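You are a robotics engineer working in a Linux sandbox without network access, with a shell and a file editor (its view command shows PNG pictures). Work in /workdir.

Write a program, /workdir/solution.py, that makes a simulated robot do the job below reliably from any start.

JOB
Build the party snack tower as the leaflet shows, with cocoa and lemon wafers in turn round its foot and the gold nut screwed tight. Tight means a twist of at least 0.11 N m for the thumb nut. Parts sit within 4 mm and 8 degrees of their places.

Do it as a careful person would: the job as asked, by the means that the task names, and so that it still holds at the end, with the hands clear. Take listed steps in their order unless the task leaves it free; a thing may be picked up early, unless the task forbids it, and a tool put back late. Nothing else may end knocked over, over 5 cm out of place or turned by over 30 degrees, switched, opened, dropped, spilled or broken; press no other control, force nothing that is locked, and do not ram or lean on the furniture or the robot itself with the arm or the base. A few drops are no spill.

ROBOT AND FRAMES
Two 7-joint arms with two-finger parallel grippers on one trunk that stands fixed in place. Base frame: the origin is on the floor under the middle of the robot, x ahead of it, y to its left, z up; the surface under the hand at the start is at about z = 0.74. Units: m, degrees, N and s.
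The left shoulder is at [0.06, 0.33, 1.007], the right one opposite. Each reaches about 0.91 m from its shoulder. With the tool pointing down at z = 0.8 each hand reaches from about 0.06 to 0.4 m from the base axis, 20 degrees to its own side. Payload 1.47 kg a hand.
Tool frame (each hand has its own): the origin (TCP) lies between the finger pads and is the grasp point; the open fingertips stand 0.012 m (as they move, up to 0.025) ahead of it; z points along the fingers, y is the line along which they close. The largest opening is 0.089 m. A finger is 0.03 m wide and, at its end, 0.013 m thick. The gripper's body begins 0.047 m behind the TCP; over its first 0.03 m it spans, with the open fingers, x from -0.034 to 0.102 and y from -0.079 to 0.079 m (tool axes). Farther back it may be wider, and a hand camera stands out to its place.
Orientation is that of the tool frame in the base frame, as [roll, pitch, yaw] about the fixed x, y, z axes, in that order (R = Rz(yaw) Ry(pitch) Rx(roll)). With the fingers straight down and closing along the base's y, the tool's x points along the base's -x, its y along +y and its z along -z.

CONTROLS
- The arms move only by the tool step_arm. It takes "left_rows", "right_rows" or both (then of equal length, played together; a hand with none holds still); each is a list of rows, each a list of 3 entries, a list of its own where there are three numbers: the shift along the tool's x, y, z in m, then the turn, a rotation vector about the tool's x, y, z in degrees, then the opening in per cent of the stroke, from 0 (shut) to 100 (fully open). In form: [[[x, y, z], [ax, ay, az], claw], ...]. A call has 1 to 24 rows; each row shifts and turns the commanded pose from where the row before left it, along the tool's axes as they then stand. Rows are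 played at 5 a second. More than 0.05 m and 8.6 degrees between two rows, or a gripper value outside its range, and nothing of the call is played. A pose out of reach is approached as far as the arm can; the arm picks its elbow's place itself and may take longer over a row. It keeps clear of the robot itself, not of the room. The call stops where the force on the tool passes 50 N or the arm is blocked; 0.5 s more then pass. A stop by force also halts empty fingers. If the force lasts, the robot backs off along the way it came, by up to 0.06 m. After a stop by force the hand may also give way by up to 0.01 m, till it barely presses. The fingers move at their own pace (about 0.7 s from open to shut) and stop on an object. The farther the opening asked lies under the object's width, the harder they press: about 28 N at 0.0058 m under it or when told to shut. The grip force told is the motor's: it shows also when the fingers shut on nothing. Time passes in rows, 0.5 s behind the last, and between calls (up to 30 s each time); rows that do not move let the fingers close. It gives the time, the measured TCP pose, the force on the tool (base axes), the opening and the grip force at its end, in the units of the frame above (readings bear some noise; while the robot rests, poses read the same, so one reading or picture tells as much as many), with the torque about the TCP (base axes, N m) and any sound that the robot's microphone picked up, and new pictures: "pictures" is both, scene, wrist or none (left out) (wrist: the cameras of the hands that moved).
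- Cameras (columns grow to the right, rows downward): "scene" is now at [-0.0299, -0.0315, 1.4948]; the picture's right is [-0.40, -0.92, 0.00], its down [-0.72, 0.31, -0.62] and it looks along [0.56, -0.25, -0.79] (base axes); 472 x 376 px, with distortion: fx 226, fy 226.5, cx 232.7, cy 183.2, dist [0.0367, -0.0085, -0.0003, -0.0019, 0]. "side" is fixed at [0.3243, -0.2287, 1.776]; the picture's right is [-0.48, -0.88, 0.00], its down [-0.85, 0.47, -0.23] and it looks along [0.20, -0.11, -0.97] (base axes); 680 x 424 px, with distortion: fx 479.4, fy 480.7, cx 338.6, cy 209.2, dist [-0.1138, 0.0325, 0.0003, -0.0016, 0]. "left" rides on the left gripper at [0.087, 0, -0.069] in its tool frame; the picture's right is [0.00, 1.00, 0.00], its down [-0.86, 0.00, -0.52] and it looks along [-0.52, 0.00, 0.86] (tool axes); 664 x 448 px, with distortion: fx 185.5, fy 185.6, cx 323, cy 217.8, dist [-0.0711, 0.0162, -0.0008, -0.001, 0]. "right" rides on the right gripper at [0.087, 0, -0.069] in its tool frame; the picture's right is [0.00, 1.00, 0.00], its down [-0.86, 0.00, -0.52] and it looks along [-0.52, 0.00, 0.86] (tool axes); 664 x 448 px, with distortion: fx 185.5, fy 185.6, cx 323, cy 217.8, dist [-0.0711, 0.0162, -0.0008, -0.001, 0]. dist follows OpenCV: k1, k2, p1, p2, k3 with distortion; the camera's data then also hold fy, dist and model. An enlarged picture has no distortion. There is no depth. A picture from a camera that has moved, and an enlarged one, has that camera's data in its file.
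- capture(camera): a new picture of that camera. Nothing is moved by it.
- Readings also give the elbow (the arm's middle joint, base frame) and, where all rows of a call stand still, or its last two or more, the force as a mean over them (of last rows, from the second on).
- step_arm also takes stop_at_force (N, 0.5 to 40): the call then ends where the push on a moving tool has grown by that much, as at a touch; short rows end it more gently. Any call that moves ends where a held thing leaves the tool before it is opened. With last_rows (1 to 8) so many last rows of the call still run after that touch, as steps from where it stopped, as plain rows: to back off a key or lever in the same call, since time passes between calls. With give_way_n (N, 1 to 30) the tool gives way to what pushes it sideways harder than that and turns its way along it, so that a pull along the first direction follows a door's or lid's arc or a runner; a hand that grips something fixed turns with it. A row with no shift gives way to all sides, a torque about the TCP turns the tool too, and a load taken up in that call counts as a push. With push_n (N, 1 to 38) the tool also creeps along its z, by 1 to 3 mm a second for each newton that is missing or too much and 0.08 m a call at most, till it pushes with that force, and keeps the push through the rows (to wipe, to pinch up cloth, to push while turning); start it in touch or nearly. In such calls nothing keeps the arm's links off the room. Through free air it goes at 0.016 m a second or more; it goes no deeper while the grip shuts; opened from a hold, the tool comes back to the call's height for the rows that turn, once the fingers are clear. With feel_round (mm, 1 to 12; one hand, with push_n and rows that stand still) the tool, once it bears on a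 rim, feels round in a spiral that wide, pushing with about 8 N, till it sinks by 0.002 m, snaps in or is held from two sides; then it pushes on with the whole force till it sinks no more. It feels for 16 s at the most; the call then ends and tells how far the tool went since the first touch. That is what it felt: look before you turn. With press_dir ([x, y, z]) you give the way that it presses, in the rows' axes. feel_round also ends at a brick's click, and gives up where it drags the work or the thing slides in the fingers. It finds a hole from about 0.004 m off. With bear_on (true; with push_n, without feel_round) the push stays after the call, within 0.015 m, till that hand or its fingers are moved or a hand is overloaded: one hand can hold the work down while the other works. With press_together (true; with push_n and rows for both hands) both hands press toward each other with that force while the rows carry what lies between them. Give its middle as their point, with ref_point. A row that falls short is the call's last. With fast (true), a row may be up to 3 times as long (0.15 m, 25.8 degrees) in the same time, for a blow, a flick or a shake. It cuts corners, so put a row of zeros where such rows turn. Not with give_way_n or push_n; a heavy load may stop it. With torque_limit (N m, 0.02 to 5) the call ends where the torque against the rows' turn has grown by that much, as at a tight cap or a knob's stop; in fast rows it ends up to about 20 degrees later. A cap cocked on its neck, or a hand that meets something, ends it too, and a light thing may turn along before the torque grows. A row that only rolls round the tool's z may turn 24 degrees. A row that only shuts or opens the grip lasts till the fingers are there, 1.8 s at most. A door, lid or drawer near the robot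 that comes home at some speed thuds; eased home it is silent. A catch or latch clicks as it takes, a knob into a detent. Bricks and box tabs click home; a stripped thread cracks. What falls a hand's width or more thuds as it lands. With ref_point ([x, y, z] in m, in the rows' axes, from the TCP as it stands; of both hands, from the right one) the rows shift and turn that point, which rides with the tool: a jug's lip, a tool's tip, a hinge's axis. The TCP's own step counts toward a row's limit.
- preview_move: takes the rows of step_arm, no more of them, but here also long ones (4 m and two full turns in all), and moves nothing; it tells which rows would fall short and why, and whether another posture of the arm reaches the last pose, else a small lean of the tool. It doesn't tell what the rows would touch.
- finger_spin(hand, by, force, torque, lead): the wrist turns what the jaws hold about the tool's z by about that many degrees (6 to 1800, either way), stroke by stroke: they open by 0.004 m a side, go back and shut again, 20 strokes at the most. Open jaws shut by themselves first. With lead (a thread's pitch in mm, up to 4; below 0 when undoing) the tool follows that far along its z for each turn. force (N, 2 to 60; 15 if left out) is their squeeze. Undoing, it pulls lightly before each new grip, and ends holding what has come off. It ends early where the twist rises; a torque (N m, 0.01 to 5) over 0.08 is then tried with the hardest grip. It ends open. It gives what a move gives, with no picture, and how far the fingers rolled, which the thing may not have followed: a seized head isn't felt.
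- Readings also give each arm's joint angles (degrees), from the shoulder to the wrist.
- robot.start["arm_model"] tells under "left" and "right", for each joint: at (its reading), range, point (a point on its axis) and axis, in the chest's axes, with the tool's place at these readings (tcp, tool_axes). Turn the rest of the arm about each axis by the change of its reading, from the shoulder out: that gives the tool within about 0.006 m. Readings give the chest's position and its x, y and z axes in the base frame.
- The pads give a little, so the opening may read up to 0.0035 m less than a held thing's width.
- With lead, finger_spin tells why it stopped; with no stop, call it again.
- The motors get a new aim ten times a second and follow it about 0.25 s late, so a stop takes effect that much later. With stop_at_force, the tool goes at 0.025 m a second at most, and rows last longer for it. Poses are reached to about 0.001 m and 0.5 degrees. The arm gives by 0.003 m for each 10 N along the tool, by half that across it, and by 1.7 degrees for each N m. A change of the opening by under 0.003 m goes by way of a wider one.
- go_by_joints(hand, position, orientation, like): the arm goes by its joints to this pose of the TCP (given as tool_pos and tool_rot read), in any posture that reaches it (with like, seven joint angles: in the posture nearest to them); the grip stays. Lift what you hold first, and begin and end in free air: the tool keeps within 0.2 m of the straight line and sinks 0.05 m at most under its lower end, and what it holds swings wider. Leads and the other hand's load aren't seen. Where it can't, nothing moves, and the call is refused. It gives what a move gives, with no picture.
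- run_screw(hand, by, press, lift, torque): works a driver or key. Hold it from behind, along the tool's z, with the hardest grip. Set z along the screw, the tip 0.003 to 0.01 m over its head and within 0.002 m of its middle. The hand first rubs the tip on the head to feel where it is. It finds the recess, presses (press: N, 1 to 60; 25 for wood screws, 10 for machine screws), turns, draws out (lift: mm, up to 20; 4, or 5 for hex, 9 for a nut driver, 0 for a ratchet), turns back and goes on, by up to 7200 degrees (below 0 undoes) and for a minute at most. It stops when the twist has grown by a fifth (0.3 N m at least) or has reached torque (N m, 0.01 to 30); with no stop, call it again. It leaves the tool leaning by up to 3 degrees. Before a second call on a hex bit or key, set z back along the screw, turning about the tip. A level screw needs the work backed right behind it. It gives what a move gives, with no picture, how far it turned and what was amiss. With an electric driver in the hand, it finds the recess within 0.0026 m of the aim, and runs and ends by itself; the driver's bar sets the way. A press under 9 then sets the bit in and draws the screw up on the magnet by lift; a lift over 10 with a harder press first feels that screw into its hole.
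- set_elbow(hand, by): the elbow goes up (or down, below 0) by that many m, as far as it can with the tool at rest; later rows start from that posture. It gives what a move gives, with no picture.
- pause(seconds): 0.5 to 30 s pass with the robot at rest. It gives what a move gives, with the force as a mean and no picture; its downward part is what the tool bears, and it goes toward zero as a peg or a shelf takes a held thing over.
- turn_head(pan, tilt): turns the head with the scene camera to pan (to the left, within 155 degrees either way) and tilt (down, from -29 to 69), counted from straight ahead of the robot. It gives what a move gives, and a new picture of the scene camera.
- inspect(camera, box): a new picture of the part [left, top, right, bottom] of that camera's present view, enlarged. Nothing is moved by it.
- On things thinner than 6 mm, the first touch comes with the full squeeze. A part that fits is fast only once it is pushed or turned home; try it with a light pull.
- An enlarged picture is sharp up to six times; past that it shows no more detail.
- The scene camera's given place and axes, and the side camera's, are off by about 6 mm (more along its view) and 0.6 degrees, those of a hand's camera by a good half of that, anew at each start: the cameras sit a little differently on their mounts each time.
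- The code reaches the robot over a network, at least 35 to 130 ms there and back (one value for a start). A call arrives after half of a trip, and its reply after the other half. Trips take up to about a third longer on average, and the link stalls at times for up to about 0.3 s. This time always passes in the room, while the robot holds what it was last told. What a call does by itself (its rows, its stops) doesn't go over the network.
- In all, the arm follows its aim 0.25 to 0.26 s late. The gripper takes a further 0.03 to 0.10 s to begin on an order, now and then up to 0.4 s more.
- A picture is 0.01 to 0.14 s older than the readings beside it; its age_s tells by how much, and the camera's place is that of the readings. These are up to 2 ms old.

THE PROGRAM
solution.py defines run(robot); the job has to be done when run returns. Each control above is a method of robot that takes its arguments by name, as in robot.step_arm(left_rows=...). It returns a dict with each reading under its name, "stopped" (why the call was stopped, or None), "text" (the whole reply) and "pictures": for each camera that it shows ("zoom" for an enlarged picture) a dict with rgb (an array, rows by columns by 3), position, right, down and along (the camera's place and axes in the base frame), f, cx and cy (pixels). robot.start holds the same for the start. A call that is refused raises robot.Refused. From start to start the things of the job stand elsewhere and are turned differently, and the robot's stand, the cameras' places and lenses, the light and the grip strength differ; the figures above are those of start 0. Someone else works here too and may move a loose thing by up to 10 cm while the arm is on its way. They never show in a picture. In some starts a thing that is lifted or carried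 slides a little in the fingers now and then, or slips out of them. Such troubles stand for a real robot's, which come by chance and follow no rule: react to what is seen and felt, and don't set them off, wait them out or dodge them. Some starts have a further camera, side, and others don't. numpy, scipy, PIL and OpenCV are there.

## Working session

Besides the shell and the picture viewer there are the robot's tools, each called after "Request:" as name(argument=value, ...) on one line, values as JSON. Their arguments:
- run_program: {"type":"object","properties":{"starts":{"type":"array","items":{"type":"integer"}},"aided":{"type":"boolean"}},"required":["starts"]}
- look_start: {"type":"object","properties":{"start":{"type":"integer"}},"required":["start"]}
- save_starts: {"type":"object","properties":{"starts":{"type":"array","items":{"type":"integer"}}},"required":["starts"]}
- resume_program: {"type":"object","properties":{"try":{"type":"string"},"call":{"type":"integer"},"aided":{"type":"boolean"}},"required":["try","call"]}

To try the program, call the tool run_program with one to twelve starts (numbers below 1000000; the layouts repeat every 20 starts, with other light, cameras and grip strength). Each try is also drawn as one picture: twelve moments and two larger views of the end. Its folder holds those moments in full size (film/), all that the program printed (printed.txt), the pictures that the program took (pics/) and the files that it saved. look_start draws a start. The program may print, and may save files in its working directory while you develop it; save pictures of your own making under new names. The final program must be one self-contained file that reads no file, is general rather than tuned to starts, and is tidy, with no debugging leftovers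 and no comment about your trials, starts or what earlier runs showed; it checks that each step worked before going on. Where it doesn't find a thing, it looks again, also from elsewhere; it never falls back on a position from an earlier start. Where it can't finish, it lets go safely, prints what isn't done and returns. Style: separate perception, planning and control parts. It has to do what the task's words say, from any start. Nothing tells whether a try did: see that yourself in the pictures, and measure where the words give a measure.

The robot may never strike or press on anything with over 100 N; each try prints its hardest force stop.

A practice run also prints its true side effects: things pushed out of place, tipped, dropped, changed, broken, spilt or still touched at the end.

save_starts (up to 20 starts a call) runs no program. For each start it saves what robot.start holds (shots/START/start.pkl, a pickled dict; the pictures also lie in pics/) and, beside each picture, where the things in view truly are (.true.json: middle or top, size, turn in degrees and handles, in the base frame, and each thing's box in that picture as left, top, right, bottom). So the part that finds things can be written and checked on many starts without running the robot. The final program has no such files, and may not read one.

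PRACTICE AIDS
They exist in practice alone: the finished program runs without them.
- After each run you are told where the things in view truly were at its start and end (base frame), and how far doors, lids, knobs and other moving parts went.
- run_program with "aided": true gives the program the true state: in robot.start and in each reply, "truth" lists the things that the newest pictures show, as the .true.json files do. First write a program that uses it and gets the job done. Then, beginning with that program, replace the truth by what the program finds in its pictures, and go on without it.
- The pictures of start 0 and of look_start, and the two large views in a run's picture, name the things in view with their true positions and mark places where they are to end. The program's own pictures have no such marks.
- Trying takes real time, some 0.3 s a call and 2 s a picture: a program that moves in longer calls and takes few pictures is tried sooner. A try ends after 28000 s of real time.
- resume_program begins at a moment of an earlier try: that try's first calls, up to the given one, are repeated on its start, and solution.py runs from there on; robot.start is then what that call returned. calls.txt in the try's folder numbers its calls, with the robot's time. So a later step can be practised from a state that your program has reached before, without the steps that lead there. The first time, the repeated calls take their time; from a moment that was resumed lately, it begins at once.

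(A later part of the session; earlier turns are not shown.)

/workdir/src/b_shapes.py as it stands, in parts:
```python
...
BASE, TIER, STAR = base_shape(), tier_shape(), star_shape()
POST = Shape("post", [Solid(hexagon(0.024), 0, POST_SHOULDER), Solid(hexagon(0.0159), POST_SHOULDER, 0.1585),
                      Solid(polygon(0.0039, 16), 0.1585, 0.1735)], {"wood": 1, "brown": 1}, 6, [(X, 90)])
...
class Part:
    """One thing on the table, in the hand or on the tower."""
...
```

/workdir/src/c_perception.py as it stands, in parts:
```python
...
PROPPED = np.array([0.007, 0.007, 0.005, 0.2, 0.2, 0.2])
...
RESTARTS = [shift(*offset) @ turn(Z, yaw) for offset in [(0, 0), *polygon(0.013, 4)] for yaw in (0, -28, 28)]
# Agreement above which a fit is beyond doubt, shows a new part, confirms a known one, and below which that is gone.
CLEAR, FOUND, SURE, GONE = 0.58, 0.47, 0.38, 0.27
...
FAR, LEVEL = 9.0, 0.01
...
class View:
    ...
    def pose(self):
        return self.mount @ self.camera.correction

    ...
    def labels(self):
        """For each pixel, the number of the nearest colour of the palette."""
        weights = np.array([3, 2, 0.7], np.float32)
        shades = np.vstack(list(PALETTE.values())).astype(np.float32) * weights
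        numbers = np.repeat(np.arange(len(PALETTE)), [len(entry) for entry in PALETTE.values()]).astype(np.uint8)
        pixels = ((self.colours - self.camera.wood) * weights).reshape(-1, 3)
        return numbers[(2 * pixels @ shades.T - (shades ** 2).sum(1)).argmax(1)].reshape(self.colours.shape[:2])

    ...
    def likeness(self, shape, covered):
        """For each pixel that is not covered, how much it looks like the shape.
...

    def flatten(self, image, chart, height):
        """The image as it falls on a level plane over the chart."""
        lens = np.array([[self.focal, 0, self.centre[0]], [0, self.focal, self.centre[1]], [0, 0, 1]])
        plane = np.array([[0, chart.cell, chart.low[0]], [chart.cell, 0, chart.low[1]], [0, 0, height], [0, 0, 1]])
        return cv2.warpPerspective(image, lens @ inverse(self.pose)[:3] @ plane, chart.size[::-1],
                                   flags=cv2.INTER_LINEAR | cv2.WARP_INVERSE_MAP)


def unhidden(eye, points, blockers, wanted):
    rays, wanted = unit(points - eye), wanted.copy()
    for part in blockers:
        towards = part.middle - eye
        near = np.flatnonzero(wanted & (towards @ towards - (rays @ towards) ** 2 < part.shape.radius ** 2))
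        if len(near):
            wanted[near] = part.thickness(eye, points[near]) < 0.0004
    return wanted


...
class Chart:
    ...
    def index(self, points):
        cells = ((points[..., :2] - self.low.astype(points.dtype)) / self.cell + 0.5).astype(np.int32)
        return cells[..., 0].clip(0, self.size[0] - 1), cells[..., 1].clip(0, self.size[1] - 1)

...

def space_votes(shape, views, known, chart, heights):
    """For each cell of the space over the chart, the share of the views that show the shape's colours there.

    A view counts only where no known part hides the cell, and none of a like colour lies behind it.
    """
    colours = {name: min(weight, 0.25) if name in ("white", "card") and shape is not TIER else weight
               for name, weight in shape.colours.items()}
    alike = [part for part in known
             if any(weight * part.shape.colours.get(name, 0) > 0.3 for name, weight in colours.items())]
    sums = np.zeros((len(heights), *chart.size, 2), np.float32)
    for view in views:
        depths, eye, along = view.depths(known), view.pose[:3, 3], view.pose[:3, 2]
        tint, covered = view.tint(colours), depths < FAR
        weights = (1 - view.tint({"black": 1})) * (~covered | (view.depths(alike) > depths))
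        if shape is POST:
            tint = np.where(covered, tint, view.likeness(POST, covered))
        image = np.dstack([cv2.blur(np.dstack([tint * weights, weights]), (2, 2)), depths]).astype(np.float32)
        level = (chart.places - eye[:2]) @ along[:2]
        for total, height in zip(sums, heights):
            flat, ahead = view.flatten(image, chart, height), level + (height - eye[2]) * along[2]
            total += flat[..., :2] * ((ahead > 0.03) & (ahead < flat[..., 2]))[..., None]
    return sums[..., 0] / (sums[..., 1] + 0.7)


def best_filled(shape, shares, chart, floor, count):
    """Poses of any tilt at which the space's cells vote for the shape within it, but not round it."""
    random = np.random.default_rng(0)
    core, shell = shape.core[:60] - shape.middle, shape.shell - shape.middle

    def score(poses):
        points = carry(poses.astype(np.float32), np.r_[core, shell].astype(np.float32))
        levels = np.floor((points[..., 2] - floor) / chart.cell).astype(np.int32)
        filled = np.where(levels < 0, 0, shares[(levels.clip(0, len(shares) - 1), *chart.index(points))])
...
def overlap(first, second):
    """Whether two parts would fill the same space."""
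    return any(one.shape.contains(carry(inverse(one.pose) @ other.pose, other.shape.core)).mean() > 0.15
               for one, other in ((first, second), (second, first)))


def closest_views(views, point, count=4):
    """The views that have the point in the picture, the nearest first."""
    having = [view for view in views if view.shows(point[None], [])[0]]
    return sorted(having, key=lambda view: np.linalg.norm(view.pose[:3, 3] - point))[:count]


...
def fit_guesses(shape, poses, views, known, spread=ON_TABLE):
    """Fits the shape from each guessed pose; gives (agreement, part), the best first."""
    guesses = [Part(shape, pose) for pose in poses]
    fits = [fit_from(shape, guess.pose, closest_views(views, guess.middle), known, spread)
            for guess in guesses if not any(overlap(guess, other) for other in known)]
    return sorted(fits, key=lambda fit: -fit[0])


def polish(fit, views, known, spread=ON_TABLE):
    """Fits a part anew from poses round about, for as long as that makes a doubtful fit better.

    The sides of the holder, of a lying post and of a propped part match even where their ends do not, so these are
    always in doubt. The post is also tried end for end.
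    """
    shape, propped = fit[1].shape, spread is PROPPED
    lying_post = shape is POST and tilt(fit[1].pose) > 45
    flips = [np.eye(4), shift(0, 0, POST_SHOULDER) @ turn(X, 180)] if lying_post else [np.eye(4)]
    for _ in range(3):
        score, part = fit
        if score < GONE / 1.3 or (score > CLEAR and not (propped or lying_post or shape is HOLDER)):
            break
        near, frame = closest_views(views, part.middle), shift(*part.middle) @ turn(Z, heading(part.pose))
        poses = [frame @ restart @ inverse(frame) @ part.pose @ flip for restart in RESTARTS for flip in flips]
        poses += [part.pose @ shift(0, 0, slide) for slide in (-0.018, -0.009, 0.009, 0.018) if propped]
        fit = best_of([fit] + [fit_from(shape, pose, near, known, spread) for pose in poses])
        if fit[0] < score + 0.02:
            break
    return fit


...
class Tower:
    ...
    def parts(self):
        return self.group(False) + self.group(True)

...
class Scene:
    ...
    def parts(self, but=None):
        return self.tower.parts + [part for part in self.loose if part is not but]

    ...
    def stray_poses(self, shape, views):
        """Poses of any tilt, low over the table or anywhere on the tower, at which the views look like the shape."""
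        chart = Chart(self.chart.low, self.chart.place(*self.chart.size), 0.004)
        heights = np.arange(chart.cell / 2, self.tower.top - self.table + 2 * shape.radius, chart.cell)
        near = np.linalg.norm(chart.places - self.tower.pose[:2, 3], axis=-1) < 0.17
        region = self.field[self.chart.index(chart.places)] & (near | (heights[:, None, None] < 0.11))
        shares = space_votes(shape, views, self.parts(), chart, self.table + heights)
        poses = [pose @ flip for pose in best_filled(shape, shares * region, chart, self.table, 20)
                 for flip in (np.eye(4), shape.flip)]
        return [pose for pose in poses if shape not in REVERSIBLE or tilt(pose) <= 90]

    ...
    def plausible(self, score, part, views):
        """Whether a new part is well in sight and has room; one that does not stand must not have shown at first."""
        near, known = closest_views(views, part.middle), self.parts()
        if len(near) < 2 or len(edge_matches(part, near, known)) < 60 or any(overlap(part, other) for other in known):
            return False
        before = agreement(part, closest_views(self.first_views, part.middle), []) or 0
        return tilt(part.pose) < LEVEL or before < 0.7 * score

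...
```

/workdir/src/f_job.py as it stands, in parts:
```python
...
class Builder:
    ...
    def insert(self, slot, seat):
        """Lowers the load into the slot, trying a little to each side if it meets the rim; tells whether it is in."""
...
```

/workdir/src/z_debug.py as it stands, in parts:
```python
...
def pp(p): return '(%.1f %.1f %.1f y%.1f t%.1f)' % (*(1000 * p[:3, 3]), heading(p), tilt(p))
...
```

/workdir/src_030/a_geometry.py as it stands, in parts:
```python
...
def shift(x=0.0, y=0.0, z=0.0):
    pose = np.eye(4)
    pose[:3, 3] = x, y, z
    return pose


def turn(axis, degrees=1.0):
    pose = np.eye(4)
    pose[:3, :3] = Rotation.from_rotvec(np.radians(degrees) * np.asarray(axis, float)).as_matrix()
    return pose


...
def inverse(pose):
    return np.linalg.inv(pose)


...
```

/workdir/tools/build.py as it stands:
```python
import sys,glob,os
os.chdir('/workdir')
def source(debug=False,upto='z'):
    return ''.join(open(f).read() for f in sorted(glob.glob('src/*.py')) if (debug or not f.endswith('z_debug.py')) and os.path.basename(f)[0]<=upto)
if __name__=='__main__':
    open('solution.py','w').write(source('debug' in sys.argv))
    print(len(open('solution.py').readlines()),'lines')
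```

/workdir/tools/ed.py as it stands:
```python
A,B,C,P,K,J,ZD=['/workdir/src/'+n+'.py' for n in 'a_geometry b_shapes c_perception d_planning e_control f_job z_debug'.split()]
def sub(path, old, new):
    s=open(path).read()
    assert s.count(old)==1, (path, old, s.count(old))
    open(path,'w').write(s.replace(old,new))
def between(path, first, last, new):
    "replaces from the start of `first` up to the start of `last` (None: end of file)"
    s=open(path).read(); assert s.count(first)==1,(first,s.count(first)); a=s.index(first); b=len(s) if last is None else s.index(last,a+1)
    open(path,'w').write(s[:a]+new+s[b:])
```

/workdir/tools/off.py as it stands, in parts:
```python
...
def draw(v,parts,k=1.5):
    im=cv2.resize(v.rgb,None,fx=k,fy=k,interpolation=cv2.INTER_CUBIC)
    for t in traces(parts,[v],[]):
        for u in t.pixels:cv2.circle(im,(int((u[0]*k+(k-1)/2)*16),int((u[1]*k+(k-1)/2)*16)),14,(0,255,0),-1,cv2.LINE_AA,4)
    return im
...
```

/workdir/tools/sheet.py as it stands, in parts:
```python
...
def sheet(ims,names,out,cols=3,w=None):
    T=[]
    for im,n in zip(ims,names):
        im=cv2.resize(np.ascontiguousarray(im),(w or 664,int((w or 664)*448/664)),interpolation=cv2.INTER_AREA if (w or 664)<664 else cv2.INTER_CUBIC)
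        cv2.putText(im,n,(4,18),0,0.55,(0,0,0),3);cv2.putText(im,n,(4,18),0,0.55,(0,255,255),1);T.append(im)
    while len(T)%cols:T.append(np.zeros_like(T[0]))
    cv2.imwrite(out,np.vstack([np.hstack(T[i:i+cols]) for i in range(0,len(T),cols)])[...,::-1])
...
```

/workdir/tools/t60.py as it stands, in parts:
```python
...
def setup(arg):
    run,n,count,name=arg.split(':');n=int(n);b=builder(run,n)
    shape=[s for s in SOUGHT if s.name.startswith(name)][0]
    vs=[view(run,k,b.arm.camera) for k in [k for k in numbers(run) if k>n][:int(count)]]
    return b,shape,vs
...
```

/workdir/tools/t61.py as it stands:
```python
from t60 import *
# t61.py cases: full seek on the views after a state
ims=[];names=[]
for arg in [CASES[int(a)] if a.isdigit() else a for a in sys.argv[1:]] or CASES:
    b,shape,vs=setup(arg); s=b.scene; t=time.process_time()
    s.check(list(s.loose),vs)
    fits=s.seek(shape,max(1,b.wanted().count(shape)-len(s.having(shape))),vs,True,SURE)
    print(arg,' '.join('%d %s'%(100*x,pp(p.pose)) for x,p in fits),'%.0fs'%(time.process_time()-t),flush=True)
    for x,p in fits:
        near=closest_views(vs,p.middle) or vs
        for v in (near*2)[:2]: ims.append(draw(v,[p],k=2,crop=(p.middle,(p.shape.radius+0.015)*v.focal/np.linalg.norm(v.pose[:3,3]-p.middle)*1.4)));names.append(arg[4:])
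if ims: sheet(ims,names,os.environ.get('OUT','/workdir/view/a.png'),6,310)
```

View /workdir/view/b.png

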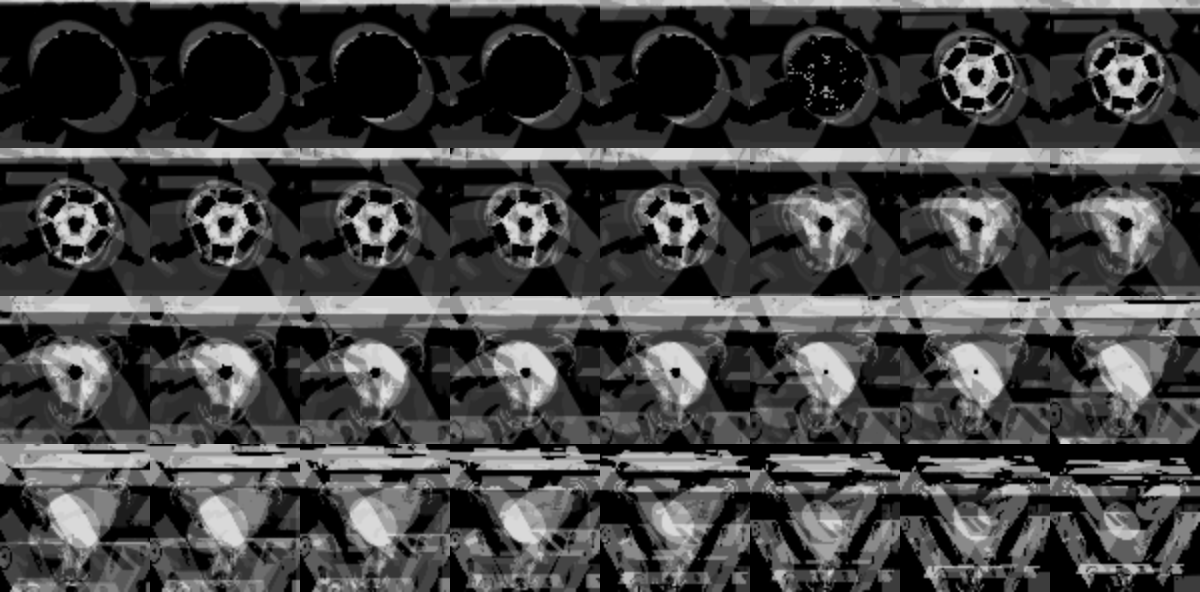

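```bash
cd /workdir; cat > /tmp/e.py <<'EOF'
from ed import *
sub(C, '''        poses += [part.pose @ shift(0, 0, slide) for slide in (-0.018, -0.009, 0.009, 0.018) if propped]
''', '''        poses += [part.pose @ restart for restart in AXIAL_RESTARTS if propped]
''')
sub(C, '''# Agreement above which''', '''AXIAL_RESTARTS = [shift(0, 0, slide) for slide in (-0.018, -0.009, 0.009, 0.018)] + [turn(Z, -20), turn(Z, 20)]
# Agreement above which''')
EOF
cd tools; PYTHONPATH=. python3 /tmp/e.py; rm -f /tmp/scene_034*
export OMP_NUM_THREADS=1; (python3 t62.py 034_start20:596:8:star > /tmp/a.txt 2>&1 &) ; python3 t62.py 034_start18:279:5:upper;  python3 t62.py 034_start32:285:5:upper; cat /tmp/a.txt
```

```text
034_start20:596:8:star (541.3 -262.0 904.3 y-58.7 t0.3) 72 missing []
   takes [(20, 1, 0), (25, 1, 14), (25, 1, 14)]
   direct (1, '(541.3 -261.6 995.2 y121.3 t179.7)')
   0sTraceback (most recent call last):
  File "/workdir/tools/t62.py", line 8, in <module>
    slots=[x for x in b.open_slots() if x.shape is shape]; part=s.having(shape)[-1]
                                                                ~~~~~~~~~~~~~~~^^^^
IndexError: list index out of range
Traceback (most recent call last):
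  File "/workdir/tools/t62.py", line 8, in <module>
    slots=[x for x in b.open_slots() if x.shape is shape]; part=s.having(shape)[-1]
                                                                ~~~~~~~~~~~~~~~^^^^
IndexError: list index out of range
```

```bash
cd /workdir/tools; export OMP_NUM_THREADS=1; 
cat > /tmp/t.py <<'EOF'
import sys; sys.path.insert(0,'/workdir/tools')
from t60 import *
ims=[];names=[]
for arg in ('034_start18:279:5:upper','034_start32:285:5:upper'):
  b,shape,vs=setup(arg); s=b.scene
  poses=s.stray_poses(shape,vs); known=s.parts()
  print('overlapping',sum(any(overlap(Part(shape,p),o) for o in known) for p in poses),len(poses))
  for p in poses[::2]: print(pp(p),end=' ')
  fits=fit_guesses(shape,poses,vs,known,PROPPED)
  for f in fits[:3]:
    g=polish(f,vs,known,PROPPED)
    print('\n','%d'%(100*f[0]),pp(f[1].pose),s.plausible(*f,vs),'->%d'%(100*g[0]),pp(g[1].pose),s.plausible(*g,vs))
    for v in closest_views(vs,g[1].middle)[:2]: ims.append(draw(v,[g[1]],k=2,crop=(g[1].middle,(shape.radius+0.015)*v.focal/np.linalg.norm(v.pose[:3,3]-g[1].middle)*1.4)));names.append(arg[4:])
sheet(ims,names,'/workdir/view/a.png',6,310)
EOF
python3 /tmp/t.py
```

```text
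overlapping 0 40
(279.7 -216.1 864.3 y87.9 t89.6) (277.3 -206.1 835.5 y97.0 t85.8) (673.1 -287.1 799.2 y-94.8 t94.6) (277.9 -184.7 859.9 y-88.5 t90.8) (280.2 -248.8 872.0 y90.8 t88.3) (277.5 -159.4 824.7 y-83.3 t80.7) (280.8 -211.7 890.1 y89.7 t89.9) (262.2 -232.7 826.2 y-87.3 t92.9) (673.3 -312.0 787.6 y-91.6 t87.7) (671.7 -374.7 786.4 y-87.4 t92.7) (282.0 -268.4 858.3 y-77.4 t77.0) (277.9 -255.5 837.8 y85.8 t86.7) (282.0 -272.4 913.0 y108.9 t83.1) (827.4 51.0 786.9 y59.4 t82.7) (671.7 -116.0 799.9 y-95.6 t94.5) (260.1 -464.2 804.5 y-90.3 t90.0) (278.6 -239.8 886.2 y-91.7 t90.5) (262.3 -187.5 888.2 y-92.1 t86.7) (288.1 -223.9 936.2 y-120.9 t68.8) (406.0 -211.2 922.6 y-135.2 t45.8) 
 35 (407.3 -213.7 916.5 y-122.7 t45.8) True ->54 (407.2 -213.5 916.3 y-112.4 t45.8) True

 26 (842.9 33.5 786.1 y32.0 t85.8) True ->50 (852.9 22.6 786.1 y36.8 t89.8) False

 25 (283.2 -236.1 821.5 y-79.4 t77.7) True ->27 (276.6 -239.0 815.6 y-79.2 t77.5) True
overlapping 0 40
(308.9 -107.1 824.0 y-88.5 t92.0) (309.7 -175.5 840.4 y-88.1 t91.7) (328.4 -201.7 893.5 y-88.8 t89.2) (327.8 -185.9 866.4 y90.8 t88.0) (327.3 -202.2 864.6 y93.4 t88.5) (328.0 -139.9 898.0 y88.9 t88.9) (309.5 -161.8 815.4 y-88.0 t91.2) (326.0 -156.2 840.7 y77.0 t85.3) (326.9 -158.3 879.0 y-92.1 t89.3) (326.8 -176.8 898.4 y87.2 t91.9) (311.0 -91.1 870.9 y86.9 t90.7) (324.4 -199.4 826.9 y-87.3 t86.6) (328.6 -212.2 913.5 y-86.4 t90.9) (309.7 126.9 803.6 y-89.5 t92.6) (329.2 -78.7 915.0 y84.2 t91.8) (310.1 -105.1 859.3 y-80.4 t91.5) (308.7 -64.6 819.1 y92.4 t90.2) (327.1 -229.7 845.5 y92.8 t84.9) (327.5 -116.2 912.3 y86.4 t91.6) (310.1 -79.2 853.9 y-89.0 t92.0) 
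 29 (324.6 -68.5 818.4 y141.6 t80.2) True ->29 (324.6 -68.5 818.4 y141.6 t80.2) True

 26 (326.5 -196.3 828.7 y-76.9 t79.9) True ->28 (326.6 -196.4 829.2 y-60.1 t79.9) True

 25 (316.4 -91.8 874.1 y71.2 t99.8) True ->32 (339.5 -92.4 872.0 y56.3 t109.3) False
```

View /workdir/view/a.png

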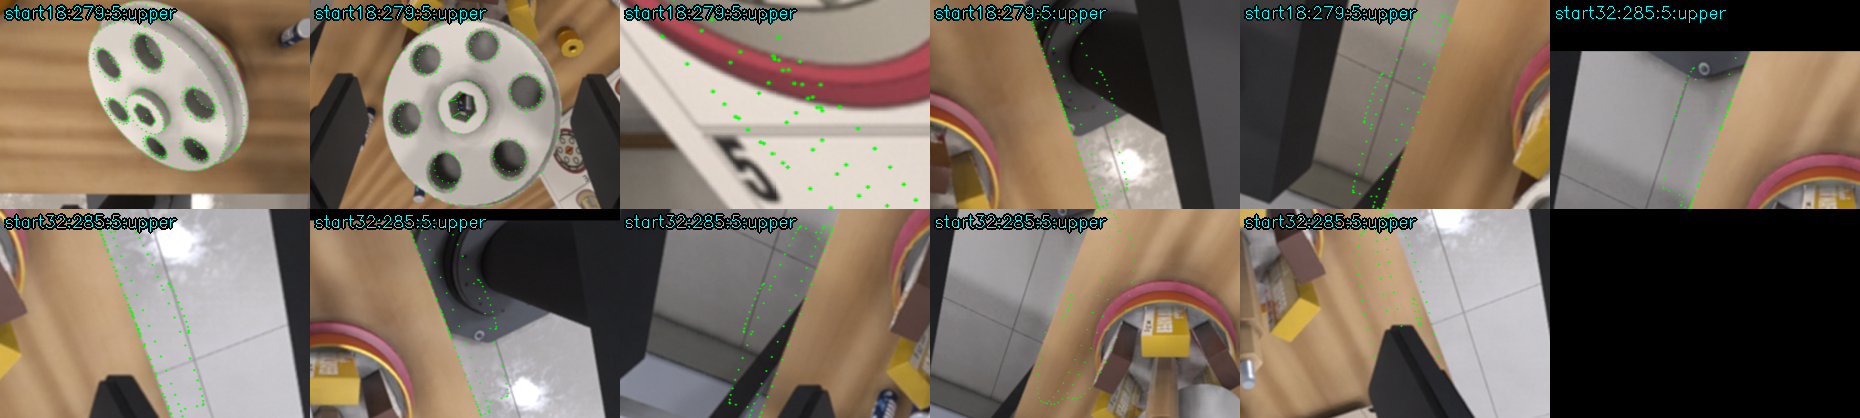

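```bash
cd /workdir; cat > /tmp/e.py <<'EOF'
from ed import *
between(C, '    def flatten(self', 'def unhidden(', '''    def homography(self, chart, height):
        """The map from the cells of a level plane over the chart to pixels."""
        lens = np.array([[self.focal, 0, self.centre[0]], [0, self.focal, self.centre[1]], [0, 0, 1]])
        plane = np.array([[0, chart.cell, chart.low[0]], [chart.cell, 0, chart.low[1]], [0, 0, height], [0, 0, 1]])
        return lens @ inverse(self.pose)[:3] @ plane

    def flatten(self, image, chart, height):
        """The image as it falls on a level plane over the chart."""
        return cv2.warpPerspective(image, self.homography(chart, height), chart.size[::-1],
                                   flags=cv2.INTER_LINEAR | cv2.WARP_INVERSE_MAP)

    def pixels_on(self, cells, chart, height):
        """Which pixels look onto the marked cells of a level plane over the chart."""
        return cv2.warpPerspective(np.uint8(cells), self.homography(chart, height), self.labels.shape[::-1]) > 0


''')
between(C, 'def space_votes(', 'def best_filled(', '''def space_votes(shape, views, known, chart, field, heights):
    """For each cell of the space over the chart, the share of the views that show the shape's colours there.

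    A view counts only where no known part hides the cell, and where the field or a known part of another colour
    lies behind it.
    """
    colours = {name: min(weight, 0.25) if name in ("white", "card") and shape is not TIER else weight
               for name, weight in shape.colours.items()}
    alike = [part for part in known
             if any(weight * part.shape.colours.get(name, 0) > 0.3 for name, weight in colours.items())]
    sums = np.zeros((len(heights), *chart.size, 2), np.float32)
    for view in views:
        depths, eye, along = view.depths(known), view.pose[:3, 3], view.pose[:3, 2]
        tint, covered = view.tint(colours), depths < FAR
        telling = np.where(covered, view.depths(alike) > depths, view.pixels_on(field, chart, heights[0]))
        if shape is POST:
            tint = np.where(covered, tint, view.likeness(POST, covered))
        weights = (1 - view.tint({"black": 1})) * np.where(telling, 1, ~covered * (1 - tint))
        image = np.dstack([cv2.blur(np.dstack([tint * weights, weights]), (2, 2)), depths]).astype(np.float32)
        level = (chart.places - eye[:2]) @ along[:2]
        for total, height in zip(sums, heights):
            flat, ahead = view.flatten(image, chart, height), level + (height - eye[2]) * along[2]
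            total += flat[..., :2] * ((ahead > 0.03) & (ahead < flat[..., 2]))[..., None]
    return sums[..., 0] / (sums[..., 1] + 0.7)


''')
between(C, '        near = np.linalg.norm(chart.places - self.tower', '        poses = [pose @ flip for', '''        near = np.linalg.norm(chart.places - self.tower.pose[:2, 3], axis=-1) < 0.17
        field = self.field[self.chart.index(chart.places)]
        shares = space_votes(shape, views, self.parts(), chart, field, self.table + heights)
        shares *= field & (near | (heights[:, None, None] < 0.11))
''')
sub(C, 'best_filled(shape, shares * region, chart', 'best_filled(shape, shares, chart')
EOF
cd tools; PYTHONPATH=. python3 /tmp/e.py; rm -f /tmp/scene_034*
export OMP_NUM_THREADS=1; (python3 t61.py 0 1 2 3 4 5 6 9 10 11 15 > /tmp/a.txt 2>&1 &) ; python3 t62.py 034_start18:279:5:upper;  python3 t62.py 034_start32:285:5:upper;  python3 t62.py 034_start20:596:8:star; sleep 100; cat /tmp/a.txt
```

```text
034_start18:279:5:upper (407.2 -213.5 916.4 y-42.5 t45.9) 54 missing []
   takes [(9, 0, 33), (9, 0, 33), (11, 0, 45)]
   direct (0, '(388.7 -193.6 964.4 y-43.3 t146.1)')
   0s
034_start32:285:5:upper (458.6 -153.2 881.5 y-100.1 t95.1) 56 missing []
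   takes []
   direct None
   indirect None
   rake ['(472.7 -153.6 968.7 y180.0 t180.0)']
   0s
034_start20:596:8:star (541.3 -262.0 904.3 y-58.7 t0.3) 72 missing []
   takes [(20, 1, 0), (25, 1, 14), (25, 1, 14)]
   direct (1, '(541.3 -261.6 995.2 y121.3 t179.7)')
   0s
033_start1:321:5:nut 62 (370.4 -171.5 904.7 y-28.7 t0.4) 15s
033_start4:333:5:nut 64 (396.9 -157.9 904.1 y-10.5 t0.8) 14s
033_start2:550:5:star 60 (445.5 -144.6 928.9 y-17.5 t0.4) 35s
033_start3:145:5:cocoa 71 (417.3 -226.1 763.6 y62.3 t32.6) 31s
033_start7:84:5:lemon 69 (405.1 -216.8 773.4 y-141.4 t0.3) 28s
033_start8:238:5:lemon 70 (499.1 -154.1 749.4 y98.4 t64.1) 29s
033_start9:139:5:cocoa 65 (326.1 -177.6 769.7 y148.8 t23.0) 27s
026_start36:903:2:star 68 (540.3 -462.8 770.1 y-162.2 t109.1) 26s
```

```bash
cd /workdir; sleep 45; tail -3 /tmp/a.txt; echo '{}' > dev/cfg.json; python3 tools/build.py; awk 'length>120' solution.py; cp solution.py dev/solution_035.py; rm -rf src_035; cp -r src src_035; python3 tools/build.py debug
```

```text
028_start43:250:5:large 69 (373.6 -312.7 793.9 y138.3 t44.2) 15s
028_start44:237:2:large 76 (503.8 -71.0 765.5 y-87.1 t21.0) 8s
029_start52:349:4:nut 69 (547.9 -364.7 753.9 y25.9 t92.1) 17s
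2034 lines
2206 lines
```

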